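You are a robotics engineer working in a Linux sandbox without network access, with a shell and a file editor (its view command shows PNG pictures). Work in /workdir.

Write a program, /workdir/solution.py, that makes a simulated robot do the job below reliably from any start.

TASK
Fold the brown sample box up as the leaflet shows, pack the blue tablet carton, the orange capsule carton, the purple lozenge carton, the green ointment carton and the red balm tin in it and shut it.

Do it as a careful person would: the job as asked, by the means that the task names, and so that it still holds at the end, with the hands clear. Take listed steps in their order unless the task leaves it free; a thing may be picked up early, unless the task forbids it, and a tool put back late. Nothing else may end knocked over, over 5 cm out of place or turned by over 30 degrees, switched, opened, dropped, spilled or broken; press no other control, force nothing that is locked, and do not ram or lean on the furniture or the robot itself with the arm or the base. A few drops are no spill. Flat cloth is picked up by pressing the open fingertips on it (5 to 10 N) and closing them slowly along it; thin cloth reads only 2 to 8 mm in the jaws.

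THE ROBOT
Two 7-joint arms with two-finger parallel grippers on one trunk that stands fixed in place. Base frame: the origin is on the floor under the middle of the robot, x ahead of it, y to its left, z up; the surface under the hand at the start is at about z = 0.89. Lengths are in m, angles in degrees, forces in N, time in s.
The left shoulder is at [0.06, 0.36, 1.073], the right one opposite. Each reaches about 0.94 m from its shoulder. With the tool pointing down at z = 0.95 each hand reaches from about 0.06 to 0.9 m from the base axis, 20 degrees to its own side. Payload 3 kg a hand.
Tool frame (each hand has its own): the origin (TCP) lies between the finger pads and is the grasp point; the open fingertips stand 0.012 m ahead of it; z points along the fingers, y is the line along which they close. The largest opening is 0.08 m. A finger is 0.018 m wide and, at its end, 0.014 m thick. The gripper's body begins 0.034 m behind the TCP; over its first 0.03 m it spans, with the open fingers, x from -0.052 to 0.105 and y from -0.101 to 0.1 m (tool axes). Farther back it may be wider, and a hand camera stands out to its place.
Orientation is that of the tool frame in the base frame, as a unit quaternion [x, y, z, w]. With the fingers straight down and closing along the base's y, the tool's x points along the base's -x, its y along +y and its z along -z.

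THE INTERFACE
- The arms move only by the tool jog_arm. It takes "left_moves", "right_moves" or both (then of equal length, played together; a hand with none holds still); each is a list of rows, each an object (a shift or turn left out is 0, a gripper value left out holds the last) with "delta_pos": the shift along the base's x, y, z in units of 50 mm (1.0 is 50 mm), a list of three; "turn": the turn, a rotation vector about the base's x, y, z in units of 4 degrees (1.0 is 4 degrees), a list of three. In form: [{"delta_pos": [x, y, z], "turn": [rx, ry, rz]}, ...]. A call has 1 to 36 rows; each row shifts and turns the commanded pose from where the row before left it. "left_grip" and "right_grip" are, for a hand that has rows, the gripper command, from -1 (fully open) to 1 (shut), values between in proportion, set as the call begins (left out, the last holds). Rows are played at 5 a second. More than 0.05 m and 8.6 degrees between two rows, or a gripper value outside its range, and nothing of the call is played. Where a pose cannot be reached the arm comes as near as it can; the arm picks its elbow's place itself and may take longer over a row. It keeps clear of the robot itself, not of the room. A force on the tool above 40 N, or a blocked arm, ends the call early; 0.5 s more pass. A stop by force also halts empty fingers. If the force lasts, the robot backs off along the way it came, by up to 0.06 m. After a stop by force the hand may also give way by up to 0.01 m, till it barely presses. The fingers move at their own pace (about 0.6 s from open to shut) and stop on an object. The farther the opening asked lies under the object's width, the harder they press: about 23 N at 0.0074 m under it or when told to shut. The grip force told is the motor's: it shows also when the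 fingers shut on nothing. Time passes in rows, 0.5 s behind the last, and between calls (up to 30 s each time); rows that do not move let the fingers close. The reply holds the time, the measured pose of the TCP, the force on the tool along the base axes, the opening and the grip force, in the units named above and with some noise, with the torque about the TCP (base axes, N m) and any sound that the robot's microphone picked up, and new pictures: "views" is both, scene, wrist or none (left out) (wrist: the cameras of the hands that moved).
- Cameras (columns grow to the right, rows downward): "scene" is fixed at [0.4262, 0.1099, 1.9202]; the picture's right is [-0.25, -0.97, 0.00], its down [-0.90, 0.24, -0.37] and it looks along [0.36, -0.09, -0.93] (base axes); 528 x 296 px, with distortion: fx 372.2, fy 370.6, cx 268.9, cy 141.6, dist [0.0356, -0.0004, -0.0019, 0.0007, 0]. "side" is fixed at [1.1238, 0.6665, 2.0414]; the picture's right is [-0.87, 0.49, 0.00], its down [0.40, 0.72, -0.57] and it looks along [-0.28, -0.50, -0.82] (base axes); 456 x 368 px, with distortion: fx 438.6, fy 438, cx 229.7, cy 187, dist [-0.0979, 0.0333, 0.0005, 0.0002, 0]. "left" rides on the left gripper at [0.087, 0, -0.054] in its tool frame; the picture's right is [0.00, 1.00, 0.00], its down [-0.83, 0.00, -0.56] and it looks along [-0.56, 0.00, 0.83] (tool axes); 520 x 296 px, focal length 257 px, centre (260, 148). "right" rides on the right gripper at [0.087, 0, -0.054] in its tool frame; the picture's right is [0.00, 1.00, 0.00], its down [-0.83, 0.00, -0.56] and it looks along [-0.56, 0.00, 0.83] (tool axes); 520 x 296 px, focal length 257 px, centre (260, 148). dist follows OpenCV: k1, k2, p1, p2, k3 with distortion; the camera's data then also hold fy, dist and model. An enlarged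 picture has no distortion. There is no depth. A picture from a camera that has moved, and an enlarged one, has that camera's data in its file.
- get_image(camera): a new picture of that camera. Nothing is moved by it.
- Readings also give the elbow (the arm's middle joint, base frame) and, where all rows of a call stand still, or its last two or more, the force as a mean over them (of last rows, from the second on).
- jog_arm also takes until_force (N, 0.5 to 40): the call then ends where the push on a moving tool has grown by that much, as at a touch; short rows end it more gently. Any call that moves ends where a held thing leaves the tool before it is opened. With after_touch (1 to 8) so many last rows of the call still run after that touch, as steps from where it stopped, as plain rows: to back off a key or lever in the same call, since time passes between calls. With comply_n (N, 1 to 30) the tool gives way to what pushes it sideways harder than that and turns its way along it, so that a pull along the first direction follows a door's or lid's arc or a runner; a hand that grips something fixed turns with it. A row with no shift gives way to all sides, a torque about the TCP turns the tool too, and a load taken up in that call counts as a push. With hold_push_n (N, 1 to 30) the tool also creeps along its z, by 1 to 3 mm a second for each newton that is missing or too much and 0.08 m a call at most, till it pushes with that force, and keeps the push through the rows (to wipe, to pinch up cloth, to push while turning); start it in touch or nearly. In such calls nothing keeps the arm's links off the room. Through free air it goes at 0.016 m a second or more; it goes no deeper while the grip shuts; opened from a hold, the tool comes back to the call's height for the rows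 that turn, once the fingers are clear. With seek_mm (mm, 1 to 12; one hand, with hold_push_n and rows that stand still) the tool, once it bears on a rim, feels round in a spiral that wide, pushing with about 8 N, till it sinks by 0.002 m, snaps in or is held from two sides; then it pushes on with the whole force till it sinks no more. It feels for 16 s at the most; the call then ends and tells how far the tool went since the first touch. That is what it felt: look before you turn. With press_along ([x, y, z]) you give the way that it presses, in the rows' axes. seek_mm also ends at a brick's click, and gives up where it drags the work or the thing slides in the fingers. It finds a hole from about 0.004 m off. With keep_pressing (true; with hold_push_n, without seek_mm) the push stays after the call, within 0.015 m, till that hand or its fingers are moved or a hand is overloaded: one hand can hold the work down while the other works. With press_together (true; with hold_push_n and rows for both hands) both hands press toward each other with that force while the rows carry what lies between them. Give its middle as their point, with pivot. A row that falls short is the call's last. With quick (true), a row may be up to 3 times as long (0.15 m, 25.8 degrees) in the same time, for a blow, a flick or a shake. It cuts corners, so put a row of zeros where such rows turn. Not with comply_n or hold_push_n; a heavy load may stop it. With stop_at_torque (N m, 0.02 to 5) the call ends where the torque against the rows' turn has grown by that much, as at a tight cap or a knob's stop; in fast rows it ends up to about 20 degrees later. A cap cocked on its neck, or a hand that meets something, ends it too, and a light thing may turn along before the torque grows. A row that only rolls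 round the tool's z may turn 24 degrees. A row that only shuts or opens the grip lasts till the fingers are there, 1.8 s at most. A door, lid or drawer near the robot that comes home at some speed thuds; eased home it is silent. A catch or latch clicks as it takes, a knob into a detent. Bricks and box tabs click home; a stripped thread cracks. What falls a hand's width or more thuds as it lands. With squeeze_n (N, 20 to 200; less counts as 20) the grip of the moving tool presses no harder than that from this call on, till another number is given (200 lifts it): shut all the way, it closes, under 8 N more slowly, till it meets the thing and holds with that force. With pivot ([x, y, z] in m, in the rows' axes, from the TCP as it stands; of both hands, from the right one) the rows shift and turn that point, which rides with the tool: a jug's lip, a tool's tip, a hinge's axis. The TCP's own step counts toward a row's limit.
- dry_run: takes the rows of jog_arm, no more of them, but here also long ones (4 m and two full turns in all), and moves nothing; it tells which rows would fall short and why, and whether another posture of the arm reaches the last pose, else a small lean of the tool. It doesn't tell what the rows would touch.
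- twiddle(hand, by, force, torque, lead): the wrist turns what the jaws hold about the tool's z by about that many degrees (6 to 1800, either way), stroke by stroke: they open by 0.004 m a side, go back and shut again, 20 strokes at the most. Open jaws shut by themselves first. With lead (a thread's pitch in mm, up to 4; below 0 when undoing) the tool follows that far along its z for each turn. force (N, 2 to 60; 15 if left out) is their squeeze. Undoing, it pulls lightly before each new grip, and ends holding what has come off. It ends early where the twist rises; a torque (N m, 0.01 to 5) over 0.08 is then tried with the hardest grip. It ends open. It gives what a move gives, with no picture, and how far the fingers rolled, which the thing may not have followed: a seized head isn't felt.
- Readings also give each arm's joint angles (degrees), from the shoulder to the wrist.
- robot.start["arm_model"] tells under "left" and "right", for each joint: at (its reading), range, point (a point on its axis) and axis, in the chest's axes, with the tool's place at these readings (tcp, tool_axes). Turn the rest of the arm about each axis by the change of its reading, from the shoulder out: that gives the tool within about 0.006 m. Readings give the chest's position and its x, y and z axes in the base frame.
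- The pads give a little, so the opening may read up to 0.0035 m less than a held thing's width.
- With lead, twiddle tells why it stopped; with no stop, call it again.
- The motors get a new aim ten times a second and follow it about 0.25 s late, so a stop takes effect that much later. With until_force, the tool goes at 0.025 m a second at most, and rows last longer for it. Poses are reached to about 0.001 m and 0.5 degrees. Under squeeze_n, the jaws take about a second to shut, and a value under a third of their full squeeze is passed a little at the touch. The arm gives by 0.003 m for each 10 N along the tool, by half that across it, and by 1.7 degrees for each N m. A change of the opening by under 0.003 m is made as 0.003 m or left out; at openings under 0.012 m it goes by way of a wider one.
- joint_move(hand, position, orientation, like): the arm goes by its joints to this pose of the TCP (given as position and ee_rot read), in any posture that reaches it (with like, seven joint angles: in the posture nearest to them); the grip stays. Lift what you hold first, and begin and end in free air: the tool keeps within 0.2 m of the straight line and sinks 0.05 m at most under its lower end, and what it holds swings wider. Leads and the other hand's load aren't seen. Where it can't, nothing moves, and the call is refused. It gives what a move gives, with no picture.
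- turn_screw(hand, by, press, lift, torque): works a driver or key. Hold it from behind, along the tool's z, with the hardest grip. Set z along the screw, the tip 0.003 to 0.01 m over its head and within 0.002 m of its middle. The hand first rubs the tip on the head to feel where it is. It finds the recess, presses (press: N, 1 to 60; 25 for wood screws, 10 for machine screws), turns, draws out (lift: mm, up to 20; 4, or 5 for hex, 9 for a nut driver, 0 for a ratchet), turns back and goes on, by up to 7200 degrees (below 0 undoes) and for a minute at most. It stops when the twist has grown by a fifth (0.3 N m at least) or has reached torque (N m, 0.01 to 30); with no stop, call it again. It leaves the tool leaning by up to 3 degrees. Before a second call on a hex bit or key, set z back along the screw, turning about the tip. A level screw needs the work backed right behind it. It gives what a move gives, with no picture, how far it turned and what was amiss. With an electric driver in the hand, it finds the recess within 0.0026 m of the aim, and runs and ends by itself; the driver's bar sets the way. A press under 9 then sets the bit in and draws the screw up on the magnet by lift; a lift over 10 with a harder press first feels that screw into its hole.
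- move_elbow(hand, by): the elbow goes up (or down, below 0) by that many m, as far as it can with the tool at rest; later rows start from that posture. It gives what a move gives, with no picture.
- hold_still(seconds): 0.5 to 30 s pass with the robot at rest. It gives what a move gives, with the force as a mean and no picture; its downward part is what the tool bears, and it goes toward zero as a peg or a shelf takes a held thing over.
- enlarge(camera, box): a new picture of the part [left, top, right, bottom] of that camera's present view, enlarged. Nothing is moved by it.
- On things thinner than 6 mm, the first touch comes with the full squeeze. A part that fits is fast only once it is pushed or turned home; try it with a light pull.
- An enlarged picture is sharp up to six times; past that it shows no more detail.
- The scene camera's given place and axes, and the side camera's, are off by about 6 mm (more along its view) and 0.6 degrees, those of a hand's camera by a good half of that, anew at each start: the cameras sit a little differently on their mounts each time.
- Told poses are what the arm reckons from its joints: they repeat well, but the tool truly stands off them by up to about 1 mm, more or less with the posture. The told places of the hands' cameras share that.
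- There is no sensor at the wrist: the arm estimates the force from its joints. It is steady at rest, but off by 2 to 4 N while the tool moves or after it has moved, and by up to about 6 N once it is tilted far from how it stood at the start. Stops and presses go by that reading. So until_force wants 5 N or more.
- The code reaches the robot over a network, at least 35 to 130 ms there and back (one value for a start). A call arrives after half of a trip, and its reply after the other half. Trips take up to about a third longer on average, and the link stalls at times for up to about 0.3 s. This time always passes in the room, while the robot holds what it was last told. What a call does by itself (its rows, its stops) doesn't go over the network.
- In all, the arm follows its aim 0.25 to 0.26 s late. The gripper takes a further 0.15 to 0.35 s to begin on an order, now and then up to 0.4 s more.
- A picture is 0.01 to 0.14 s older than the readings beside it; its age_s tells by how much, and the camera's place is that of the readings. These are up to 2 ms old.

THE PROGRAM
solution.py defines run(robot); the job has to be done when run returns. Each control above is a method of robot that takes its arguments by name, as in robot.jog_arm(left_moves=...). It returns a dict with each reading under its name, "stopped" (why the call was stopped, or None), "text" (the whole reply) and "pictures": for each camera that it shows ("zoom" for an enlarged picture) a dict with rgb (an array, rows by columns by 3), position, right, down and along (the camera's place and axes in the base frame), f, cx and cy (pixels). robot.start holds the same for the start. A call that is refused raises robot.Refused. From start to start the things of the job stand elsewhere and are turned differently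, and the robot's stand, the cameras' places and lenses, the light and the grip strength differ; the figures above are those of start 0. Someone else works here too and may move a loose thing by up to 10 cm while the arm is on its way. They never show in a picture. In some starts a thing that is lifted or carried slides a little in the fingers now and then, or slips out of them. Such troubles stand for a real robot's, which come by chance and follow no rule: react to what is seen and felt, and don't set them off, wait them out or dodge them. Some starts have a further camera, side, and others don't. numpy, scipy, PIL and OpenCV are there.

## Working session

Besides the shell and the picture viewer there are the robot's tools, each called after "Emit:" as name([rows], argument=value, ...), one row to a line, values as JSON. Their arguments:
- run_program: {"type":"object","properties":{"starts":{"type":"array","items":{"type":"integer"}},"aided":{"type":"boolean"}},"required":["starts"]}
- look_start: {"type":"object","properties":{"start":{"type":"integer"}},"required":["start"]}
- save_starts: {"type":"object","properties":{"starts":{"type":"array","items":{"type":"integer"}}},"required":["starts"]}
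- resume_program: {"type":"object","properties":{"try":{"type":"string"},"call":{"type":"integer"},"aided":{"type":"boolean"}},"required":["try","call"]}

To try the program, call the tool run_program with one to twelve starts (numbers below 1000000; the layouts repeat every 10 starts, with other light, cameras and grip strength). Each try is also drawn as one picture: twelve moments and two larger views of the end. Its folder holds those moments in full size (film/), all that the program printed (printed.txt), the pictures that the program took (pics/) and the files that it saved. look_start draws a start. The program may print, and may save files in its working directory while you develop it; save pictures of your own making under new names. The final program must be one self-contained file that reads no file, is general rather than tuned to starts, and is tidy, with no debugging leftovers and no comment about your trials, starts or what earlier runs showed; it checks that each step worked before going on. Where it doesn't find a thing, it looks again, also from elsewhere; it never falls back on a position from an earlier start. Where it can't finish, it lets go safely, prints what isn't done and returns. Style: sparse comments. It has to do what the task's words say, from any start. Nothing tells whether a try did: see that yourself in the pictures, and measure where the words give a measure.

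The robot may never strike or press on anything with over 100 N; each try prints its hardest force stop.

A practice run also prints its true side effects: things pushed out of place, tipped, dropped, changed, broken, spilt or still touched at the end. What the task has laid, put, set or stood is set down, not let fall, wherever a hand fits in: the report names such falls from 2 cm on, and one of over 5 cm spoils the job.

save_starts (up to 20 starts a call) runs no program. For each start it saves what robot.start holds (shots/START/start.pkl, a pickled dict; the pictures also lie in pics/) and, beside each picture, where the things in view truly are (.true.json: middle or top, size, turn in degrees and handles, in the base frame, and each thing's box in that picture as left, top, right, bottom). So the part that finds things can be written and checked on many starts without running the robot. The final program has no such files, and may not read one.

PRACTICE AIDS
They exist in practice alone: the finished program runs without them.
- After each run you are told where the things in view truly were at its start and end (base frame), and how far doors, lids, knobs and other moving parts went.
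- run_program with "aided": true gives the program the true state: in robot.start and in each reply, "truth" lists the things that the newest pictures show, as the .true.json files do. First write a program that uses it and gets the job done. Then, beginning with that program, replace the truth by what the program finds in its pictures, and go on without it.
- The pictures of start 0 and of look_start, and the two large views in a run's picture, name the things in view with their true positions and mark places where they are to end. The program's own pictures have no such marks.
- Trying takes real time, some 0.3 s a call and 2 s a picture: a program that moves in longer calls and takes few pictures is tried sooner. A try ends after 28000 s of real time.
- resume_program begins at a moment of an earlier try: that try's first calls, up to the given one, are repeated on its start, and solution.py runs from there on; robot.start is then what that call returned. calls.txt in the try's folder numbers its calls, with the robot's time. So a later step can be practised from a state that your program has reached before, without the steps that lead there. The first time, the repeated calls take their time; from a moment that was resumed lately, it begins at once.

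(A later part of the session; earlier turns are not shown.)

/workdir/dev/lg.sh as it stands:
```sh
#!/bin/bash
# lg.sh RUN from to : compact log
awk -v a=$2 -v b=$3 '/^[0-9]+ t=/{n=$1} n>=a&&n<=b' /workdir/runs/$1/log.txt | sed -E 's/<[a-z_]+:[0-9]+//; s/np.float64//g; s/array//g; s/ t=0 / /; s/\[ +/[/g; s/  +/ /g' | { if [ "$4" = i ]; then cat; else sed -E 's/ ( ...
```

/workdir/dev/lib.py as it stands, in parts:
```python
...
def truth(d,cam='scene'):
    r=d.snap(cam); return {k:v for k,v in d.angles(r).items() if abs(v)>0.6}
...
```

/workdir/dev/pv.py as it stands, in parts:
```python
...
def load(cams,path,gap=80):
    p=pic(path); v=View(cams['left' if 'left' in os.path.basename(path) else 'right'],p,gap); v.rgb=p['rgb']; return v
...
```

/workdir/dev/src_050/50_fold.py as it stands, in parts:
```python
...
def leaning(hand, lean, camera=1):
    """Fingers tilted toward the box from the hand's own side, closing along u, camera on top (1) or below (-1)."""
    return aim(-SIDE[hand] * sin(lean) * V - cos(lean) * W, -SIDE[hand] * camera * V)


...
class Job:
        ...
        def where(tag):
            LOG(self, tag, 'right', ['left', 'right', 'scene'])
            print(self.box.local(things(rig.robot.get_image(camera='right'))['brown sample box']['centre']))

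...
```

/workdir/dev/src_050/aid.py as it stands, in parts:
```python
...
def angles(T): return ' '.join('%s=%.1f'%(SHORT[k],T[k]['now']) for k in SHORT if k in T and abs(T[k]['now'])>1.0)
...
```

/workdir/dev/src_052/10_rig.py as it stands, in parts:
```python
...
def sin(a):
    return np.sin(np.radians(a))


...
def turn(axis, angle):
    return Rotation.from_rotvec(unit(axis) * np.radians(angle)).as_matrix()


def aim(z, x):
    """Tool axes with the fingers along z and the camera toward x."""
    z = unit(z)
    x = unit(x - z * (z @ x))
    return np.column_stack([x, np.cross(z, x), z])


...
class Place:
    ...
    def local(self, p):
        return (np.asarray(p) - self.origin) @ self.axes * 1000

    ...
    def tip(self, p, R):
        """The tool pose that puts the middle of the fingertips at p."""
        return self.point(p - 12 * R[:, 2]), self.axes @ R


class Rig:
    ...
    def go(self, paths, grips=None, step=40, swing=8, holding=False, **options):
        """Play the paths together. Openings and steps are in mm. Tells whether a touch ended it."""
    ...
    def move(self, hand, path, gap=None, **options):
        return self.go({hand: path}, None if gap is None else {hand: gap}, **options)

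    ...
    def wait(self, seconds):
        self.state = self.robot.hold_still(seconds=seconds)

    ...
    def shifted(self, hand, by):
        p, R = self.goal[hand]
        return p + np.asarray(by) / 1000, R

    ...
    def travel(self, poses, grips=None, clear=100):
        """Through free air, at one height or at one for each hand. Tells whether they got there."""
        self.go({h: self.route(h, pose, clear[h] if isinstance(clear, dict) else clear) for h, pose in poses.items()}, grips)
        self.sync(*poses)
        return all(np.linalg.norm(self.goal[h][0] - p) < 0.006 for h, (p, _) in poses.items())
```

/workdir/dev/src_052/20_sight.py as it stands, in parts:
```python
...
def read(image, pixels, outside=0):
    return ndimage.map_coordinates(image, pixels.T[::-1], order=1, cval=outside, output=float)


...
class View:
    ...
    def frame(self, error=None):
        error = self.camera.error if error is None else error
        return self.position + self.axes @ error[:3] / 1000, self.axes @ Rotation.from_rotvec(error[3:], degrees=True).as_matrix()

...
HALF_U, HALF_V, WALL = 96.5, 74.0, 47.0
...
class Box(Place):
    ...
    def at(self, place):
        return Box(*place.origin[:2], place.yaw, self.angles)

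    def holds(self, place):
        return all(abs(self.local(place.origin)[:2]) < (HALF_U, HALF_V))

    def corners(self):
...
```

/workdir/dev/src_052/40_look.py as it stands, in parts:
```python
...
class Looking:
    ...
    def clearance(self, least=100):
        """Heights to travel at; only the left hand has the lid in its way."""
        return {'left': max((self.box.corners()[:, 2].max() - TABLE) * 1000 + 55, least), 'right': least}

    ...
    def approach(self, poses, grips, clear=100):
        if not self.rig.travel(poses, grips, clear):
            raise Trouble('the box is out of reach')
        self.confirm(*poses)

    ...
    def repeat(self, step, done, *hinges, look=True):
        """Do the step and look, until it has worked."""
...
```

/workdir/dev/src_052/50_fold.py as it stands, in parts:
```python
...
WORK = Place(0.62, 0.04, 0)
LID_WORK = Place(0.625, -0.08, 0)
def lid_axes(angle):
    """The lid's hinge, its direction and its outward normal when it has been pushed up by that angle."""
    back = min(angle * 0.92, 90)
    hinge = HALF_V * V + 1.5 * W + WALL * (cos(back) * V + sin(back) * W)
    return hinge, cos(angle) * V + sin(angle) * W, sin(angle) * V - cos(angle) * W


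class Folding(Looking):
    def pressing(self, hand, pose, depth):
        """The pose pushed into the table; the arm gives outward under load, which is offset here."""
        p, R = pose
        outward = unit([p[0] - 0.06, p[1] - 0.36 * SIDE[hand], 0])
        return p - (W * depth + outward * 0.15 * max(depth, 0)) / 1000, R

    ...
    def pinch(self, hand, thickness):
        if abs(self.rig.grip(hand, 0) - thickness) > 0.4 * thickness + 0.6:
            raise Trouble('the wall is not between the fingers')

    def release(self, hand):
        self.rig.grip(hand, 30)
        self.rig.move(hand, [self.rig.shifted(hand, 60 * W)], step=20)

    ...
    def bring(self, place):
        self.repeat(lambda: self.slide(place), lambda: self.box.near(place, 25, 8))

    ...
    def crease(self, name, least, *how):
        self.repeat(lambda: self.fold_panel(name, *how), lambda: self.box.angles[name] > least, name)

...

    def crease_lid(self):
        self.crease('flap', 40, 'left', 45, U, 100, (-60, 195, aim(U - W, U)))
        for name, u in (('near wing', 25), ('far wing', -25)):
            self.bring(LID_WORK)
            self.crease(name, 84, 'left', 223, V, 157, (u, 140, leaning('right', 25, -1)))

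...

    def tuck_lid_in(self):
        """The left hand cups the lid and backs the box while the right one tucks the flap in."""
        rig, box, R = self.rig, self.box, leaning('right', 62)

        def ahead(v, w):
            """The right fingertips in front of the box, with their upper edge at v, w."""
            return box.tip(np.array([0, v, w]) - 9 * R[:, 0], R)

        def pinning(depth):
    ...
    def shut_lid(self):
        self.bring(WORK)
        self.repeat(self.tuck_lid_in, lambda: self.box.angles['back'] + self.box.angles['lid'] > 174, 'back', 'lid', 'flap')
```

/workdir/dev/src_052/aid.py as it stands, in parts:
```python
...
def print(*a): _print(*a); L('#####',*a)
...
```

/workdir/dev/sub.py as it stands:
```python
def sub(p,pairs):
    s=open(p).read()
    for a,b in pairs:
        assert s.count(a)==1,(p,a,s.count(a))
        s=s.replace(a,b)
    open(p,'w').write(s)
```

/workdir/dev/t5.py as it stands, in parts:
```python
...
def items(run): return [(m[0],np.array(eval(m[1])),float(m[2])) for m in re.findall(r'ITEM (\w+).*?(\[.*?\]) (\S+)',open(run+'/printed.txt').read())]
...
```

```bash
cd /workdir; cat dev/pn.py; cat dev/t7.py; cat dev/m2.py; cat dev/mock.py
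```

```text
import sys,glob,os,re
def pics(run):
    """call number -> picture file"""
    fs=sorted((f for f in glob.glob(f'/workdir/runs/{run}/pics/*.png') if not os.path.basename(f).startswith('000')),key=lambda f:int(os.path.basename(f).split('_')[0]))
    ns=[int(l.split()[0]) for l in open(f'/workdir/runs/{run}/log.txt') if ' PIC ' in l]
    return dict(zip(ns,fs))
if __name__=='__main__':
    import cv2,numpy as np
    ims=[]
    for a in sys.argv[2:]:
        r,ns=a.split(':')
        P=pics(r)
        for n in ns.split(','):
            im=cv2.imread(P[int(n)]); cv2.putText(im,r[-2:]+':'+n,(3,14),0,.5,(0,0,255),1); ims.append(im)
    c=int(sys.argv[1]); ims+=[ims[0]*0]*(-len(ims)%c)
    cv2.imwrite('/workdir/view/s.png',np.vstack([np.hstack(ims[i:i+c]) for i in range(0,len(ims),c)]))
exec(open('/workdir/dev/pv.py').read())
sys.path.insert(0,'dev'); from pn import pics
def cases(run):
    P=pics(run); A={n:T for n,c,T in pickle.load(open(f'runs/{run}/truth.pkl','rb'))}
    st=pickle.load(open(sorted(glob.glob(f'runs/{run}/state_*'))[-1],'rb'))
    cams={}
    for h,(w,e) in st[3].items(): cams[h]=Camera(); cams[h].white,cams[h].error=w,e
    who={int(l.split()[0]):l.split()[2] for l in open(f'runs/{run}/log.txt') if ' PIC ' in l}
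    for n,f in P.items():
        if n in A: yield n,who[n],f,cams,A[n]
if __name__=='__main__':
  for run in sys.argv[2:]:
    for n,who,f,cams,T in cases(run):
        if who.startswith('confirm') or who.startswith('calib') or 'calib' in who: continue
        v=None
        for it in samples():
            t=T.get(it.name)
            if not t or it.colour not in sys.argv[1] or t['tilt']: continue
            c=np.array(t['centre']); inbox=np.linalg.norm(c[:2]-T['brown sample box']['centre'][:2])<0.1 if 'brown sample box' in T else False
            if who.startswith('look') and not (inbox and 'right' in f): continue
            v=v or load(cams,f); px=v.project(c[None])[0]
            if not(60<px[0]<980 and 40<px[1]<440) or (who.startswith('hover') and abs(px[0]-520)>150): continue
            it.level=round((c[2]-TABLE)*1000-it.size[2]/2)
            R=sorted(it.sightings(v),key=lambda r:-r[0])
            print(run[-2:],n,who[:5],it.colour,'IN' if inbox else '',' '.join('%.2f%s'%(s,p.local(c)[:2].round(1)) for s,p in R[:4]))
import sys,os; os.chdir('/tmp'); sys.path.insert(0,'/workdir/dev')
from mock import Mock
import numpy as np
src=''.join(open('/workdir/src/'+f).read() for f in sorted(os.listdir('/workdir/src')) if f[0].isdigit())
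G={}; exec(compile(src,'sol','exec'),G); globals().update({k:v for k,v in G.items() if not k.startswith('__')})
class M(Mock):
    def get_image(s,camera): return {'pictures':s.start['pictures']}
    def joint_move(s,**k): return dict(s.st)
r=M()
L=G['Looking']
def look(s,*h):
    s.views=s.views_from({h: (np.minimum(s.box.point([0, 62 + 260 * SIDE[h], 230]), [0.74, 1, 2]), leaning(h, 58)) for h in HANDS})
    print('look',r.st['clock'].__round__(),{k:round(v) for k,v in s.box.angles.items() if v})
L.look=look;  L.calibrate=lambda s:look(s); L.confirm=lambda s,*h:None
P={'blue':(0.7,-.3,-90),'orange':(.75,-.3,-80),'red':(.87,-.32,-180),'purple':(.95,.2,10),'green':(.95,.3,0)}
def sight(s,it,views,where=None):
    it.place=it.place or Place(*P[it.colour]); it.seen=True; return True
L.sight=sight
F=G['Folding']; F.pinch=lambda s,h,t:s.rig.grip(h,t)
og=G['Rig'].grip
def grip(s,h,gap,force=200):
    f=sys._getframe(1)
    if f.f_code.co_name=='take': gap=f.f_locals['width']
    if f.f_code.co_name=='fold_panel': gap=76
    if f.f_code.co_name=='lock_tabs': s.clicks=2
    return og(s,h,gap,force)
G['Rig'].grip=grip
G['run'](r); print(r.st['clock'])
"""kinematic mock: prints waypoints in the box frame"""
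import sys,pickle,numpy as np
from scipy.spatial.transform import Rotation as Rot
class Refused(Exception): pass
class Mock:
    Refused=Refused
    def __init__(s):
        s.start=pickle.load(open('/workdir/shots/0/start.pkl','rb')); s.st={k:v for k,v in s.start.items() if k not in('pictures','arm_model')}
        s.st.update(text='',stopped=None); s.trace=[]
    def jog_arm(s,**k):
        n=0
        for h in('left','right'):
            rows=k.get(h+'_moves') or []; n=max(n,len(rows)); assert len(rows)<=36
            if h+'_grip' in k: s.st[h+'_opening']=(1-k[h+'_grip'])*0.04
            for r in rows:
                d=np.array(r['delta_pos'])*.05; t=np.array(r['turn'])*4
                assert np.linalg.norm(d)<=.05 and np.linalg.norm(t)<=8.6
                s.st[h+'_position']=(np.array(s.st[h+'_position'])+d).tolist()
                s.st[h+'_ee_rot']=(Rot.from_rotvec(t,degrees=True)*Rot.from_quat(s.st[h+'_ee_rot'])).as_quat().tolist()
                s.trace.append((h,np.array(s.st[h+'_position']),Rot.from_quat(s.st[h+'_ee_rot']).as_matrix(),s.st[h+'_opening']))
        s.st['clock']+=n*.2+.6
        return dict(s.st)
    def hold_still(s,seconds): s.st['clock']+=seconds; return dict(s.st)
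    def move_elbow(s,**k): return dict(s.st)
    def get_image(s,camera): return dict(s.st)
```

```bash
cd /workdir; grep " PIC " runs/052_start54/log.txt | awk '{print $1,$3,$5}' | tail -62 | tr '\n' ';'
```

```text
240 look:603<fold_ears:862 right;242 confirm:631<approach:638 left;243 confirm:631<approach:638 right;313 look:603<fold_front_wall:963 left;314 look:603<fold_front_wall:963 right;316 confirm:631<approach:638 right;321 confirm:631<approach:638 right;328 look:603<fold_front_wall:964 left;329 look:603<fold_front_wall:964 right;336 confirm:631<approach:638 left;337 confirm:631<approach:638 right;401 look:603<crease:826 left;402 look:603<crease:826 right;407 confirm:631<approach:638 left;408 confirm:631<approach:638 right;471 look:603<crease:826 left;472 look:603<crease:826 right;476 confirm:631<approach:638 left;477 confirm:631<approach:638 right;540 look:603<crease:826 left;541 look:603<crease:826 right;543 confirm:631<approach:638 right;544 confirm:631<approach:638 left;561 look:603<raise_lid:1009 left;562 look:603<raise_lid:1009 right;564 hover:1101<stow:1210 right;570 confirm:631<put_in:1175 right;576 hover:1101<stow:1216 right;585 look:603<pack:1232 left;586 look:603<pack:1232 right;588 hover:1101<stow:1210 right;597 look:603<pack:1232 left;598 look:603<pack:1232 right;600 hover:1101<stow:1210 right;602 hover:1101<stow:1210 right;608 confirm:631<put_in:1175 right;614 hover:1101<stow:1216 right;623 look:603<pack:1232 left;624 look:603<pack:1232 right;627 hover:1101<stow:1210 left;641 look:603<pack:1232 left;642 look:603<pack:1232 right;644 hover:1101<stow:1210 left;646 hover:1101<stow:1210 left;653 confirm:631<put_in:1175 left;659 hover:1101<stow:1216 left;665 look:603<pack:1232 left;666 look:603<pack:1232 right;669 hover:1101<stow:1210 left;678 confirm:631<put_in:1175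 left;684 hover:1101<stow:1216 left;687 look:603<pack:1232 left;688 look:603<pack:1232 right;690 hover:1101<stow:1210 right;696 confirm:631<put_in:1175 right;702 hover:1101<stow:1216 right;705 look:603<pack:1232 left;706 look:603<pack:1232 right;708 confirm:631<approach:638 right;709 confirm:631<approach:638 left;790 look:603<shut_lid:1065 left;791 look:603<shut_lid:1065 right;
```

```bash
cd /workdir; python3 dev/pn.py 3 052_start54:564,600,644,614,659,684,702,705,706,627,669,653
```

```text
(no output)
```

View /workdir/view/s.png

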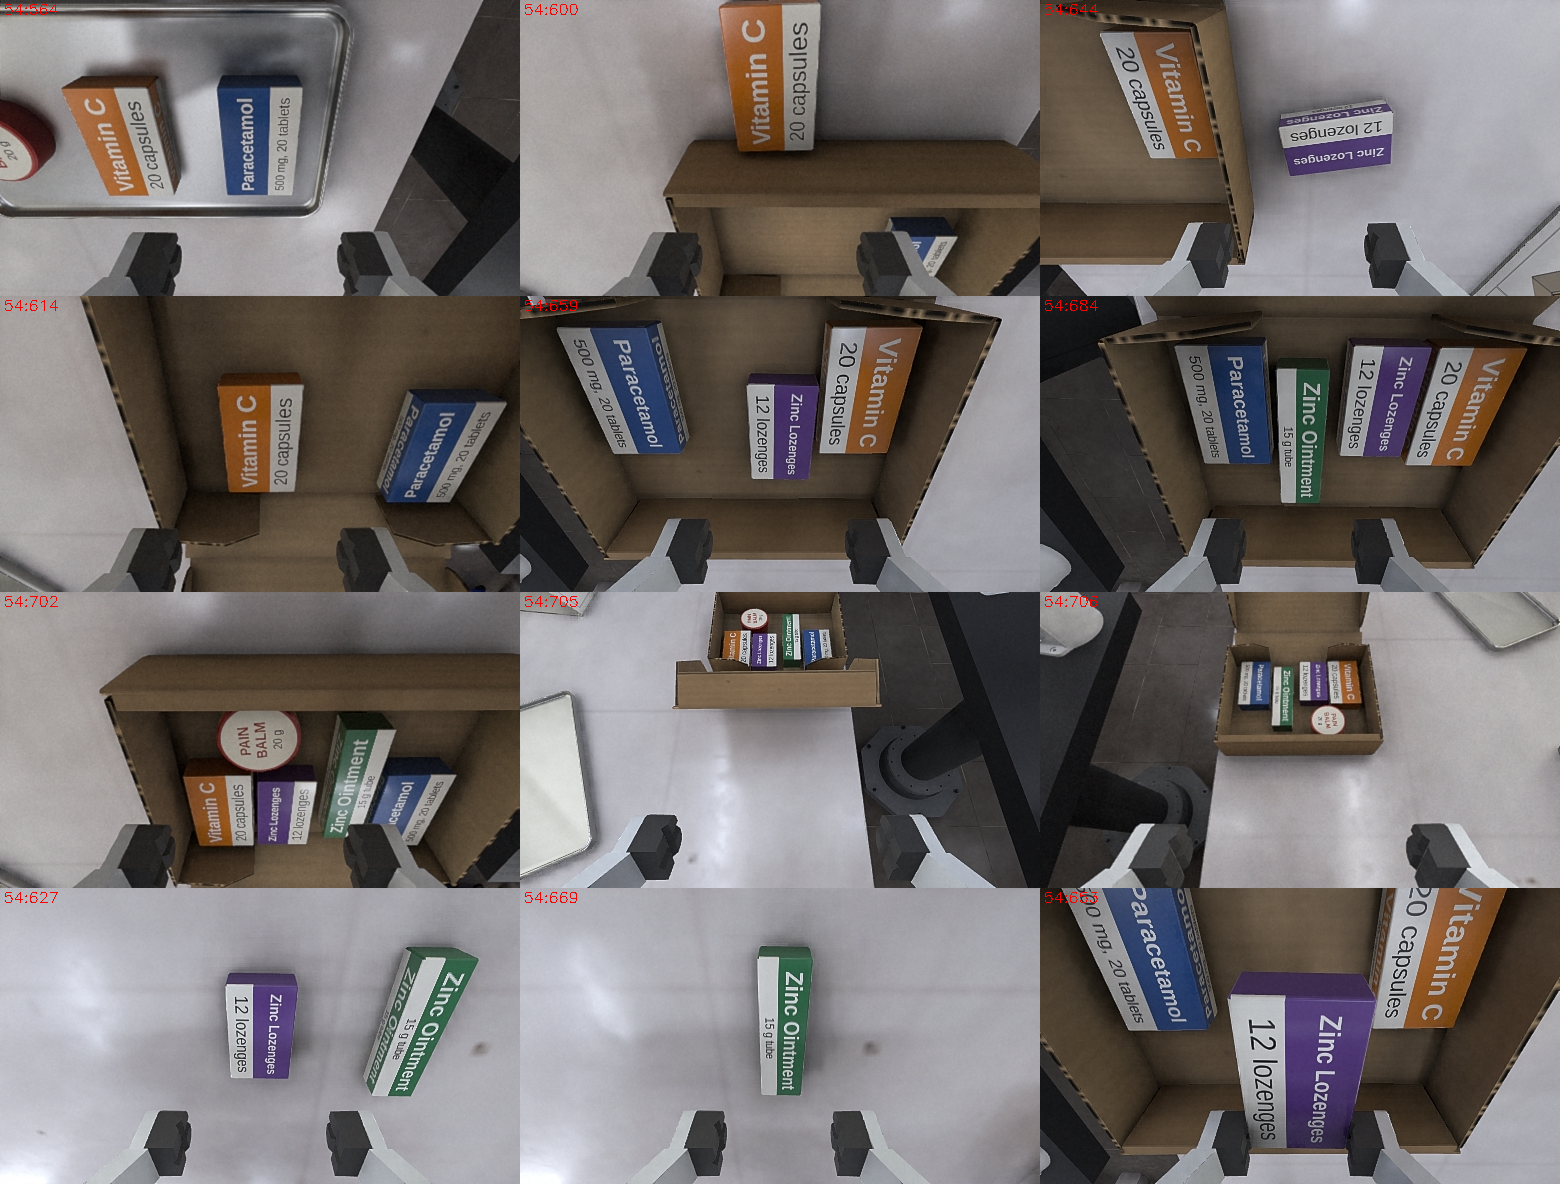

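```bash
cd /workdir; ls view pics | head -60; ls runs | head -20; grep -l "enlarge" dev/*.py; ls runs/00[2-4]*/pics | head -60
```

```text
pics:

view:
blank.png
f.png
leaf.png
m_scene.png
mean.png
s.png
s1.png
s31.png
s33.png
s33b.png
s36.png
s37.png
s38.png
002_start9
003_start9
004_start8
005_start9
006_start9
007_start9
008_start8
009_start9
010_start4
011_start4
012_start4
013_start9
014_start4
015_start4
016_start4
017_start4
018_start4
019_start4
020_start4
021_start4
dev/e2.py
dev/lib.py
runs/002_start9/pics:
000_left.json
000_left.png
000_right.json
000_right.png
000_scene.json
000_scene.png
000_side.json
000_side.png
001_zoom.json
001_zoom.png
002_zoom.json
002_zoom.png
003_zoom.json
003_zoom.png
004_zoom.json
004_zoom.png
005_zoom.json
005_zoom.png
006_left.json
006_left.png
006_right.json
006_right.png
006_scene.json
006_scene.png
007_zoom.json
007_zoom.png

runs/003_start9/pics:
000_left.json
000_left.png
000_right.json
000_right.png
000_scene.json
000_scene.png
000_side.json
000_side.png
003_left.json
003_left.png
004_left.json
004_left.png
005_zoom.json
005_zoom.png
008_left.json
008_left.png
009_left.json
009_left.png
010_zoom.json
010_zoom.png
012_left.json
012_left.png
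013_zoom.json
013_zoom.png

runs/004_start8/pics:
000_left.json
000_left.png
000_right.json
000_right.png
000_scene.json
```

View /workdir/view/leaf.png

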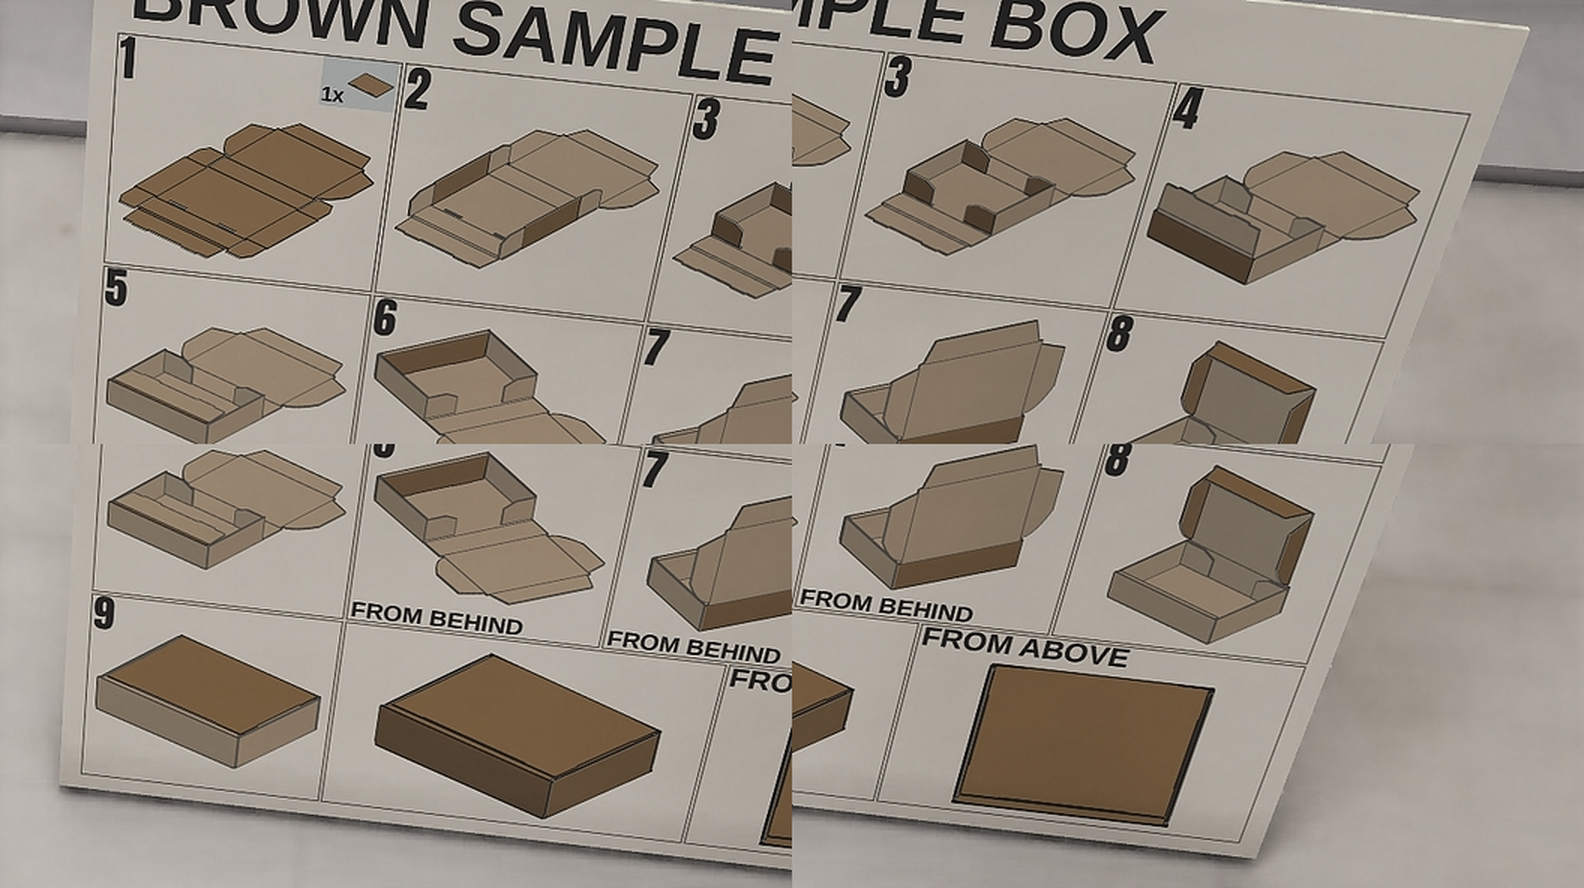

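```bash
cd /workdir
for s in 50 51 53 55 57; do echo "== $s"; grep -E "press:719<fold_panel|fold_panel:801|fold_panel:802" runs/052_start$s/log.txt | sed -E 's/ M[0-9+]+//g; s/t=[0-9]+ //; s/<[a-z_]+:[0-9]+//' | cut -c1-80 | paste - - - ; done; grep -B9 -A22 "orange capsule carton is not between" runs/052_start58/log.txt | grep -E "PIC|take" | sed -E 's/ (n|f)(s|fe|be|w)=[0-9]+//g; s/ (front|top|inner|back|lid|flap)=-?[0-9]+//g; s/  +/ /g' | cut -c1-200; for s in 41 46; do grep -B7 -A14 "is not between" runs/051_start$s/log.txt | grep -E "PIC" | sed -E 's/ (n|f)(s|fe|be|w)=[0-9]+//g; s/ (front|top|inner|back|lid|flap)=-?[0-9]+//g; s/  +/ /g' | cut -c1-200 | head -3; done
```

```text
== 50
59 press:719 | R [-107.9   12.5    2. ] F[-4 -1 20] o79.2 g0	62 fold_panel:801 | R [-107.3   12.2    1.8] F[-16  -4  24] o70.7 g22	65 fold_panel:802 | R [-107.8   12.3    1.8] F[-15  -3  24] o69.5 g20
138 press:719 | L [106.9 -11.2   1.5] F[-3  1 22] o80.1 g0	141 fold_panel:801 | L [105.3 -10.9   1.8] F[ 5 -1 21] o76.5 g18	144 fold_panel:802 | L [105.3 -10.9   1.8] F[ 5 -1 21] o76.5 g18
371 press:719 | L [ 44.6 262.9   1.5] F[-6  1 24] o79.4 g0	374 fold_panel:801 | L [ 45.1 262.8   1.5] F[-5  6 24] o67.8 g13	377 fold_panel:802 | L [ 45.1 262.8   1.5] F[-6  6 24] o67.8 g14
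442 press:719 | L [-96.2 223.1   0.2] F[-5  2 22] o79.1 g0	445 fold_panel:801 | L [-92.4 223.5   0.7] F[1 0 2] o67.0 g1	486 press:719 | L [-95.2 223.2   0.4] F[-6  0 20] o78.9 g0
489 fold_panel:801 | L [-92.6 223.1   0.2] F[-10   2  21] o73.8 g18	492 fold_panel:802 | L [-92.6 223.1   0.2] F[-10   2  21] o73.8 g18	555 press:719 | L [ 96.  222.8   1.6] F[-4  1 24] o80.1 g0
558 fold_panel:801 | L [ 94.1 222.7   1.3] F[ 3  1 23] o72.6 g18	561 fold_panel:802 | L [ 94.1 222.7   1.3] F[ 3  1 23] o72.4 g18	
== 51
59 press:719 | R [-107.9   11.4    1.2] F[-3 -3 22] o79.6 g0	62 fold_panel:801 | R [-107.    11.4    1.2] F[-11  -2  22] o73.6 g14	65 fold_panel:802 | R [-107.7   11.6    1.4] F[-13  -4  23] o71.8 g17
138 press:719 | L [106.3 -12.7   2.5] F[-3  3 20] o79.6 g0	141 fold_panel:801 | L [105.4 -12.8   2.7] F[ 3 -1 19] o74.9 g16	144 fold_panel:802 | L [105.5 -12.8   2.6] F[ 5 -1 20] o74.6 g18
357 press:719 | L [ 44.4 262.6   2.5] F[-6  2 20] o79.8 g0	360 fold_panel:801 | L [ 45.2 262.6   2.8] F[-6  7 22] o71.5 g13	363 fold_panel:802 | L [ 45.5 263.6   2.6] F[-6  8 20] o69.2 g17
427 press:719 | L [-96.9 222.7   1.3] F[-6  1 19] o79.3 g0	430 fold_panel:801 | L [-94.5 222.5   1.4] F[-7  3 21] o73.3 g18	433 fold_panel:802 | L [-94.6 222.5   1.4] F[-7  3 20] o73.3 g18
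496 press:719 | L [ 95.2 223.2   2.5] F[-4  2 21] o79.8 g1	499 fold_panel:801 | L [ 94.1 223.2   2.7] F[ 4  0 21] o70.2 g18	502 fold_panel:802 | L [ 94.6 222.9   2.7] F[ 6 -2 18] o68.4 g18
== 53
59 press:719 | R [-108.1   11.6    1.4] F[-1 -6 23] o79.9 g0	62 fold_panel:801 | R [-107.    12.     1.4] F[-6 -6 22] o71.6 g13	65 fold_panel:802 | R [-108.    12.1    1.5] F[-9 -7 23] o69.3 g18
139 press:719 | L [106.4 -11.6   1.8] F[-2  3 23] o79.9 g0	142 fold_panel:801 | L [105.1 -11.8   1.8] F[ 4 -1 22] o76.6 g17	145 fold_panel:802 | L [105.1 -11.8   1.8] F[ 4 -1 22] o76.6 g17
410 press:719 | L [ 44.6 262.8   1.8] F[-8  1 23] o79.9 g0	413 fold_panel:801 | L [ 45.2 264.3   2. ] F[-7  8 21] o67.7 g16	416 fold_panel:802 | L [ 45.2 264.4   1.8] F[-8  9 22] o67.7 g16
481 press:719 | L [-96.1 222.9   0.6] F[-7  2 21] o79.2 g0	484 fold_panel:801 | L [-93.3 222.9   0.8] F[-10   2  20] o72.6 g17	487 fold_panel:802 | L [-93.3 222.9   0.8] F[-10   2  20] o72.6 g18
550 press:719 | L [ 94.9 223.4   1.9] F[-7  2 24] o79.9 g0	553 fold_panel:801 | L [ 93.8 223.5   2. ] F[ 4 -1 22] o74.2 g17	556 fold_panel:802 | L [ 94.2 223.5   2.1] F[ 6 -1 21] o73.6 g18
== 55
59 press:719 | R [-108.1   12.     2. ] F[-5 -3 22] o79.4 g0	62 fold_panel:801 | R [-106.4   12.1    2. ] F[-13  -3  23] o68.6 g17	65 fold_panel:802 | R [-106.5   12.2    1.9] F[-13  -4  23] o68.6 g17
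138 press:719 | L [106.7 -11.4   1.3] F[-2  1 24] o80.0 g0	141 fold_panel:801 | L [106.1 -11.5   1.4] F[ 6 -1 21] o76.6 g16	144 fold_panel:802 | L [106.2 -11.5   1.4] F[ 6  0 21] o76.6 g16
356 press:719 | L [ 45.1 263.4   1.5] F[ 0  3 20] o79.7 g0	359 fold_panel:801 | L [ 45.4 264.6   1.7] F[-3  9 19] o66.6 g13	362 fold_panel:802 | L [ 45.4 264.6   1.5] F[-5 11 20] o66.6 g14
427 press:719 | L [-96.7 223.3   0.4] F[-6  5 22] o79.2 g0	430 fold_panel:801 | L [-94.4 223.3   0.7] F[-6  4 21] o68.9 g15	433 fold_panel:802 | L [-94.4 223.3   0.6] F[-6  3 21] o68.9 g14
496 press:719 | L [ 95.2 223.3   1.5] F[-2  3 21] o80.0 g0	499 fold_panel:801 | L [ 95.4 223.1   1.7] F[ 8  1 19] o72.1 g15	502 fold_panel:802 | L [ 95.8 223.2   1.7] F[10  1 18] o71.0 g16
== 57
59 press:719 | R [-108.2   11.7    1.7] F[-2 -3 22] o79.9 g0	62 fold_panel:801 | R [-107.3   12.     1.9] F[-7 -6 21] o71.8 g13	65 fold_panel:802 | R [-108.2   12.1    1.8] F[-11  -7  22] o69.4 g17
139 press:719 | L [106.8 -11.7   1.3] F[ 1  0 19] o79.4 g0	142 fold_panel:801 | L [105.8 -11.4   1.6] F[10 -3 18] o75.3 g16	145 fold_panel:802 | L [105.8 -11.4   1.7] F[10 -3 18] o75.3 g16
410 press:719 | L [ 44.9 263.3   1.2] F[-2 -3 18] o79.7 g0	413 fold_panel:801 | L [ 45.4 264.9   1.5] F[-2  7 19] o66.7 g15	416 fold_panel:802 | L [ 45.4 264.9   1.4] F[-4  7 20] o66.4 g15
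481 press:719 | L [-96.8 223.2   0.2] F[-4  1 18] o79.1 g0	484 fold_panel:801 | L [-94.  223.1   0.6] F[-4 -1 18] o69.4 g16	487 fold_panel:802 | L [-95.5 223.1   0.8] F[-8  0 18] o65.3 g10
550 press:719 | L [ 95.4 223.    1.2] F[-1 -2 20] o79.9 g2	553 fold_panel:801 | L [ 93.6 222.9   1.3] F[ 3 -4 20] o74.8 g16	556 fold_panel:802 | L [ 93.6 222.9   1.3] F[ 3 -4 20] o74.8 g16
603 t=0 hover:1101<stow:1210 PIC right BOX [ 0.1 -0.5] 0 blu[-63 29 12]-90 ora[ 83 -352 13]-94 pur[119 482 9]-179 gre[119 390 10]-180 red[ 158 -357 13]-94
604 t=760 take:1116<put_in:1166 | R [ 83.8 -349.8 39.8] F[ 0 1 -1] o58.1 g0
605 t=762 take:1117<put_in:1166 | R [ 84.2 -349.9 23.2] F[0 1 1] o58.1 g0
610 t=0 look:603<pack:1232 PIC left BOX [ 0.1 -0.5] 0 blu[-63 29 12]-90 ora[ 23 -344 13]-98 pur[119 482 9]-179 gre[119 390 10]-180 red[ 158 -357 13]-94
611 t=0 look:603<pack:1232 PIC right BOX [ 0.1 -0.5] 0 blu[-63 29 12]-90 ora[ 23 -344 13]-98 pur[119 482 9]-179 gre[119 390 10]-180 red[ 158 -357 13]-94
613 t=0 hover:1101<stow:1210 PIC right BOX [ 0. -0.5] 0 blu[-63 29 12]-90 ora[ 23 -344 13]-98 pur[118 482 9]-179 gre[119 390 10]-180 red[ 158 -357 13]-94
615 t=0 hover:1101<stow:1210 PIC right BOX [ 0. -0.5] 0 blu[-63 29 12]-90 ora[ 23 -344 13]-98 pur[118 482 9]-179 gre[119 390 10]-180 red[ 158 -357 13]-94
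616 t=787 take:1116<put_in:1166 | R [ 23.9 -342.3 34.5] F[ 0 1 -1] o58.1 g0
617 t=789 take:1117<put_in:1166 | R [ 24.1 -342.4 9. ] F[-1 0 0] o58.1 g0
618 t=791 take:1118<put_in:1166 | R [ 24.1 -342.5 8.8] F[-1 0 0] o40.8 g22
619 t=792 take:1120<put_in:1166 | R [ 23.9 -342.6 34. ] F[-1 2 0] o40.8 g22
621 t=0 confirm:631<put_in:1175 PIC right BOX [ 0. -0.5] 0 blu[-63 29 12]-90 ora[37 15 70]-90 pur[118 482 9]-179 gre[119 390 10]-180 red[ 158 -357 13]-94
321 t=0 hover:1062<stow:1163 PIC right BOX [ 1.1 -2.7] 0 blu[-63 28 12]-91 ora[ 165 -362 13]-88 pur[118 481 9]180 gre[119 390 10]180 red[ 240 -359 13]-88
328 t=0 look:582<pack:1179 PIC left BOX [ 1.1 -2.7] 0 blu[-63 28 12]-91 ora[ 114 -344 13]-92 pur[118 481 9]180 gre[119 390 10]180 red[ 240 -359 13]-88
329 t=0 look:582<pack:1179 PIC right BOX [ 1.1 -2.7] 0 blu[-63 28 12]-91 ora[ 114 -344 13]-92 pur[118 481 9]180 gre[119 390 10]180 red[ 240 -359 13]-88
22 t=0 hover:1062<bring_near:1100 PIC left BOX [-0.4 0.7] 0 blu[-161 -272 13]-108 ora[-101 -317 13]-108 pur[217 473 9]180 gre[281 75 14]171 red[ -40 -361 13]-108
29 t=0 find:636<lay_out:1120 PIC left BOX [-0.4 0.7] 0 blu[-161 -272 13]-108 ora[-101 -317 13]-108 pur[217 473 9]180 gre[329 162 14]178 red[ -40 -361 13]-108
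31 t=0 hover:1062<bring_near:1100 PIC left BOX [-0.4 0.7] 0 blu[-161 -272 13]-108 ora[-101 -317 13]-108 pur[217 473 9]180 gre[329 162 14]178 red[ -40 -361 13]-108
```

```bash
cd /workdir; dev/lg.sh 052_start55 525 560 | cut -c1-190; python3 - <<'E'
import pickle,glob
for s in range(50,60):
    A=pickle.load(open(f'runs/052_start{s}/truth.pkl','rb')); seen={}
    for n,c,T in A:
        for k,v in T.items():
            if not k.startswith('brown') and 'carton' not in k and 'tin' not in k and v['name']==k and k not in seen: seen[k]=(v['centre'],v['size'],v['yaw'])
    print(s,seen)
E
```

```text
526 t=623 fold_panel:818 | L [27.7 223. 18.5] F[0 1 4] o80.0 g0 M+ M+
529 t=634 fold_panel:819 | L [27.5 222.9 17.8] F[0 1 4] o80.0 g0 | R [-25.6 140.5 6.7] F[-2 -2 25] o69.8 g0
530 t=637 fold_panel:820 | L [72.5 223.5 66.7] F[-1 1 0] o80.0 g0 M+ M+
533 t=638 let_go:735 | R [-25.7 140.2 7. ] F[2 1 6] o69.8 g0 M+ M+
536 t=640 let_go:736 | R [-26.9 112.8 82.7] F[-2 -2 -2] o69.8 g0 M+ M+
539 t=648 look:603 | L [1.8 312.8 224. ] F[0 2 0] o80.0 g0 | R [-1.3 -186.5 223.7] F[-1 -1 -2] o79.8 g0
540 look:603 PIC left nfe=90 ffe=90 front=89 top=89 inner=90 flap=54 fw=90 BOX [1.3 -0.8] 0
541 look:603 PIC right nfe=90 ffe=90 front=89 top=89 inner=90 flap=54 fw=90 BOX [1.3 -0.8] 0
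 settle 1.00
LOOK [0.6232 -0.0817] 0.2 true at (([1.8, -0.3]), (-0.2)) front=86 top=90 inner=90 flap=53 ns=88 nw=92 nfe=84 nbe=87 fs=89 fw=90 ffe=86 fbe=87
542 t=656 approach:636 | L [-44.3 305.3 10.3] F[-1 1 -1] o0.0 g1 | R [-45.6 -69.8 69.5] F[-1 -1 -1] o35.8 g0
543 confirm:631 PIC right ns=89 nfe=90 ffe=90 front=89 top=89 inner=90 flap=54 nw=91 BOX [1.8 -0.3] -0
 overhang n=124 beyond=0.00 on=1.00
544 confirm:631 PIC left ns=89 nfe=90 ffe=90 front=89 top=89 inner=90 flap=54 nw=91 BOX [1.8 -0.3] -0
 overhang n=129 beyond=0.00 on=1.00
545 t=657 push_lid_up:990 | R [-45.2 -70.8 25.4] F[0 -1 -2] o35.8 g0
546 t=659 pinch:739 | R [-45. -70.6 25.1] F[0 -2 -2] o9.4 g28
547 t=660 push_lid_up:992 | R [-44.4 -73.4 25.4] F[0 -2 -3] o9.4 g28
548 t=662 push_lid_up:993 | L [-45. 253.8 10.5] F[0 2 0] o0.0 g2
549 t=664 push_lid_up:994 | L [-46. 256.3 30.6] F[0 2 1] o0.0 g2 | R [-44.4 -70.7 25.5] F[0 -2 -3] o9.4 g28
550 t=665 push_lid_up:995 | R [-44.2 -70.8 25. ] F[0 -4 8] o9.4 g28
551 t=671 push_lid_up:996 | L [-46.5 60. 164.2] F[0 1 0] o0.0 g2
552 t=679 push_lid_up:997 | L [-46.7 60.5 163.5] F[0 1 0] o0.0 g2 | R [-43.6 -70.6 25. ] F[1 -3 6] o9.4 g28
553 t=682 push_lid_up:998 | L [-46.1 206.1 96. ] F[-1 1 -1] o0.0 g2
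554 t=683 push_lid_up:1000 | L [-46.4 276.3 96.6] F[0 0 0] o0.0 g2
555 t=686 push_lid_up:1001 | L [-73.1 475.9 220.7] F[0 1 -1] o0.0 g2
556 t=687 push_lid_up:1002 | R [-44.2 -70.5 24.9] F[-1 -1 -2] o9.4 g28
557 t=690 push_lid_up:1003 | R [-48.4 51.8 25.3] F[0 0 -3] o9.4 g28
558 t=691 release:743 | R [-45. -70.3 25.5] F[0 0 -3] o30.4 g0
559 t=692 release:744 | R [-45.3 -70.4 85.5] F[1 0 -2] o30.4 g0
560 t=697 look:603 | L [0.9 312.3 223.6] F[0 2 -1] o80.0 g0 | R [1. -187.4 224.1] F[-2 -2 -1] o80.0 g0
50 {'steel sample tray': ([0.728, -0.34, 0.896], [0.14, 0.24, 0.012], -91.0), 'wooden block': ([1.065, 0.55, 0.912], [0.07, 0.22, 0.045], 172.0), 'sample box leaflet': ([1.037, -0.257, 1.023], [0.42, 0.193, 0.265], -83.0)}
51 {'steel sample tray': ([0.782, -0.322, 0.896], [0.14, 0.24, 0.012], -88.0), 'sample box leaflet': ([1.027, -0.204, 1.023], [0.42, 0.193, 0.265], -91.0)}
52 {'steel sample tray': ([0.676, -0.317, 0.896], [0.14, 0.24, 0.012], -80.0), 'wooden block': ([1.065, 0.55, 0.912], [0.07, 0.22, 0.045], 172.0)}
53 {'steel sample tray': ([0.686, -0.318, 0.896], [0.14, 0.24, 0.012], -106.0), 'sample box leaflet': ([1.012, -0.197, 1.023], [0.42, 0.193, 0.265], -104.0)}
54 {'steel sample tray': ([0.689, -0.34, 0.896], [0.14, 0.24, 0.012], -86.0), 'sample box leaflet': ([1.033, -0.246, 1.023], [0.42, 0.193, 0.265], -97.0)}
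55 {'steel sample tray': ([0.691, -0.316, 0.896], [0.14, 0.24, 0.012], -108.0), 'sample box leaflet': ([1.015, -0.175, 1.023], [0.42, 0.193, 0.265], -83.0)}
56 {'steel sample tray': ([0.679, -0.329, 0.896], [0.14, 0.24, 0.012], -108.0), 'sample box leaflet': ([1.015, -0.2, 1.023], [0.42, 0.193, 0.265], -105.0)}
57 {'steel sample tray': ([0.716, -0.332, 0.896], [0.14, 0.24, 0.012], -79.0), 'sample box leaflet': ([1.008, -0.233, 1.023], [0.42, 0.193, 0.265], -77.0)}
58 {'steel sample tray': ([0.701, -0.313, 0.896], [0.14, 0.24, 0.012], -94.0), 'sample box leaflet': ([0.984, -0.224, 1.023], [0.42, 0.193, 0.265], -86.0)}
59 {'steel sample tray': ([0.749, -0.3, 0.896], [0.14, 0.24, 0.012], -89.0), 'sample box leaflet': ([1.035, -0.247, 1.023], [0.42, 0.193, 0.265], -92.0)}
```

```bash
cd /workdir; cat dev/sub.py; python3 - <<'E'
import sys; sys.path.insert(0,'dev')
from sub import sub
s=open('src/50_fold.py').read()
a=s.index("    def crease_lid(self):"); b=s.index("    def tuck_lid_in(self):")
new='''    def wall_grip(self, pitch=0, depth=0):
        """The right hand astride the front wall, with the box tipped toward it."""
        R = turn(U, pitch)
        return self.pressing('right', self.box.tip(R @ np.array([-45, 5, 25]) - 75.5 * V, R @ aim(-W, -U)), depth)

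    def hold_wall(self, pose, gap):
        """Bring the left hand to its pose and take the front wall with the right one."""
        self.approach({'right': self.wall_grip(0, -45), 'left': pose}, {'right': 36, 'left': gap}, self.clearance())
        self.rig.move('right', [self.wall_grip()], step=20)
        self.pinch('right', 9.3)

    def push_lid_up(self, seconds, place):
        """Tip the box to get a finger under the lid, and push the back wall up against the sides."""
        rig, box, R = self.rig, self.box, leaning('left', 50)
        length = 138 if box.angles['flap'] > 25 else 177

        def low(out):
            return box.tip(np.array([-45, 121 + length + out, 10]), R)

        def behind(angle):
            hinge, along, out = lid_axes(angle)
            inset = np.interp(angle, (13, 45), (6, 23))
            if angle < 40:
                return box.tip(hinge - 45 * U + length * along + 1.5 * out - 9 * R[:, 0] + inset * R[:, 2], R)
            return box.tip(hinge - 45 * U + (length - inset) * along + out * (1.5 + 9 * abs(out @ R[:, 0])), R)

        self.hold_wall(low(46), 0)
        rig.move('right', [self.wall_grip(a) for a in (2, 4, 6)])
        rig.move('left', [low(-5)], step=10)
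        rig.go({'right': [self.wall_grip(a) for a in (4, 2, 0)], 'left': [behind(a) for a in (9, 11, 13)]})
        rig.move('right', [self.wall_grip(0, 6)], step=3)
        rig.move('left', [behind(a) for a in range(16, 101, 3)])
        rig.wait(seconds)
        rig.move('left', [behind(a) for a in range(96, 39, -4)])
        box.angles.update(back=40, lid=9)
        rig.move('left', [rig.shifted('left', 70 * V)])
        rig.travel({'left': (np.array([0.55, 0.4, 1.12]), leaning('left', 30))}, clear=130)
        rig.move('right', [self.wall_grip()], step=3)
        self.box = box.at(place)
        rig.move('right', [self.wall_grip()], step=10, swing=2)
        self.release('right')

    def press_lid_back(self):
        rig, box = self.rig, self.box

        def against(angle, off=0):
            hinge, along, out = lid_axes(angle)
            return box.tip(hinge + (45 + angle) * along - (1.5 + off + 9 * sin(angle)) * out, leaning('left', 0))

        self.hold_wall(against(box.lid(), 25), 70)
        rig.move('right', [self.wall_grip(0, 6)], step=3)
        rig.move('left', [against(a) for a in np.linspace(box.lid(), 0, 12)] + [against(0, -4)], step=10)
        rig.wait(12)
        box.angles.update(back=3, lid=1)
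        rig.move('left', [against(0, 70)], step=10)
        rig.move('right', [self.wall_grip()], step=3)
        self.release('right')

    def fold_back_wall(self):
        self.repeat(lambda: self.push_lid_up(1, LID_WORK), lambda: self.box.lid() > 20, 'back', 'lid')

    def fold_lid(self):
        """The flap and the wings need the table behind them, so the lid is laid back for them."""
        self.repeat(self.press_lid_back, lambda: self.box.lid() < 14, 'back', 'lid')
        self.bring(LID_WORK)
        self.crease('flap', 40, 'left', 45, U, 100, (-60, 195, aim(U - W, U)))
        for name, u in (('near wing', 25), ('far wing', -25)):
            self.bring(LID_WORK)
            self.crease(name, 84, 'left', 223, V, 157, (u, 140, leaning('right', 25, -1)))
        self.bring(LID_WORK)
        self.repeat(lambda: self.push_lid_up(7, WORK), lambda: self.box.lid() > 42, 'back', 'lid')

'''
s=s[:a]+new+s[b:]
s=s.replace("lambda: self.box.angles['back'] + self.box.angles['lid'] > 174","lambda: self.box.lid() > 174")
open('src/50_fold.py','w').write(s)
sub('src/20_sight.py',[("""    def holds(self, place):
        return all(abs(self.local(place.origin)[:2]) < (HALF_U, HALF_V))
""","""    def lid(self):
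        return self.angles['back'] + self.angles['lid']

    def holds(self, place):
        return self.angles['front'] > 0 and all(abs(self.local(place.origin)[:2]) < (HALF_U, HALF_V))

    def hides(self, points, eye):
        \"\"\"Which points lie behind one of the three standing walls; all in the box frame.\"\"\"
        def zone(p):
            u, v = abs(p[..., 0]), p[..., 1]
            return np.where(v > HALF_V, 0, 1 * ((u < 98) & (v > -76)) + ((u < 95) & (v > -66)))

        above = points + (eye - points) * np.maximum(49 - points[..., 2:], 0) / (eye[2] - points[..., 2:])
        return (zone(points) != zone(above)) & (self.angles['front'] > 0)

    def edges(self):
        corners = self.corners()
        return np.vstack([np.linspace(corners[face], corners[np.roll(face, 1)], 30).reshape(-1, 3) for face in self.FACES])
""")])
E
```

```text
def sub(p,pairs):
    s=open(p).read()
    for a,b in pairs:
        assert s.count(a)==1,(p,a,s.count(a))
        s=s.replace(a,b)
    open(p,'w').write(s)
```

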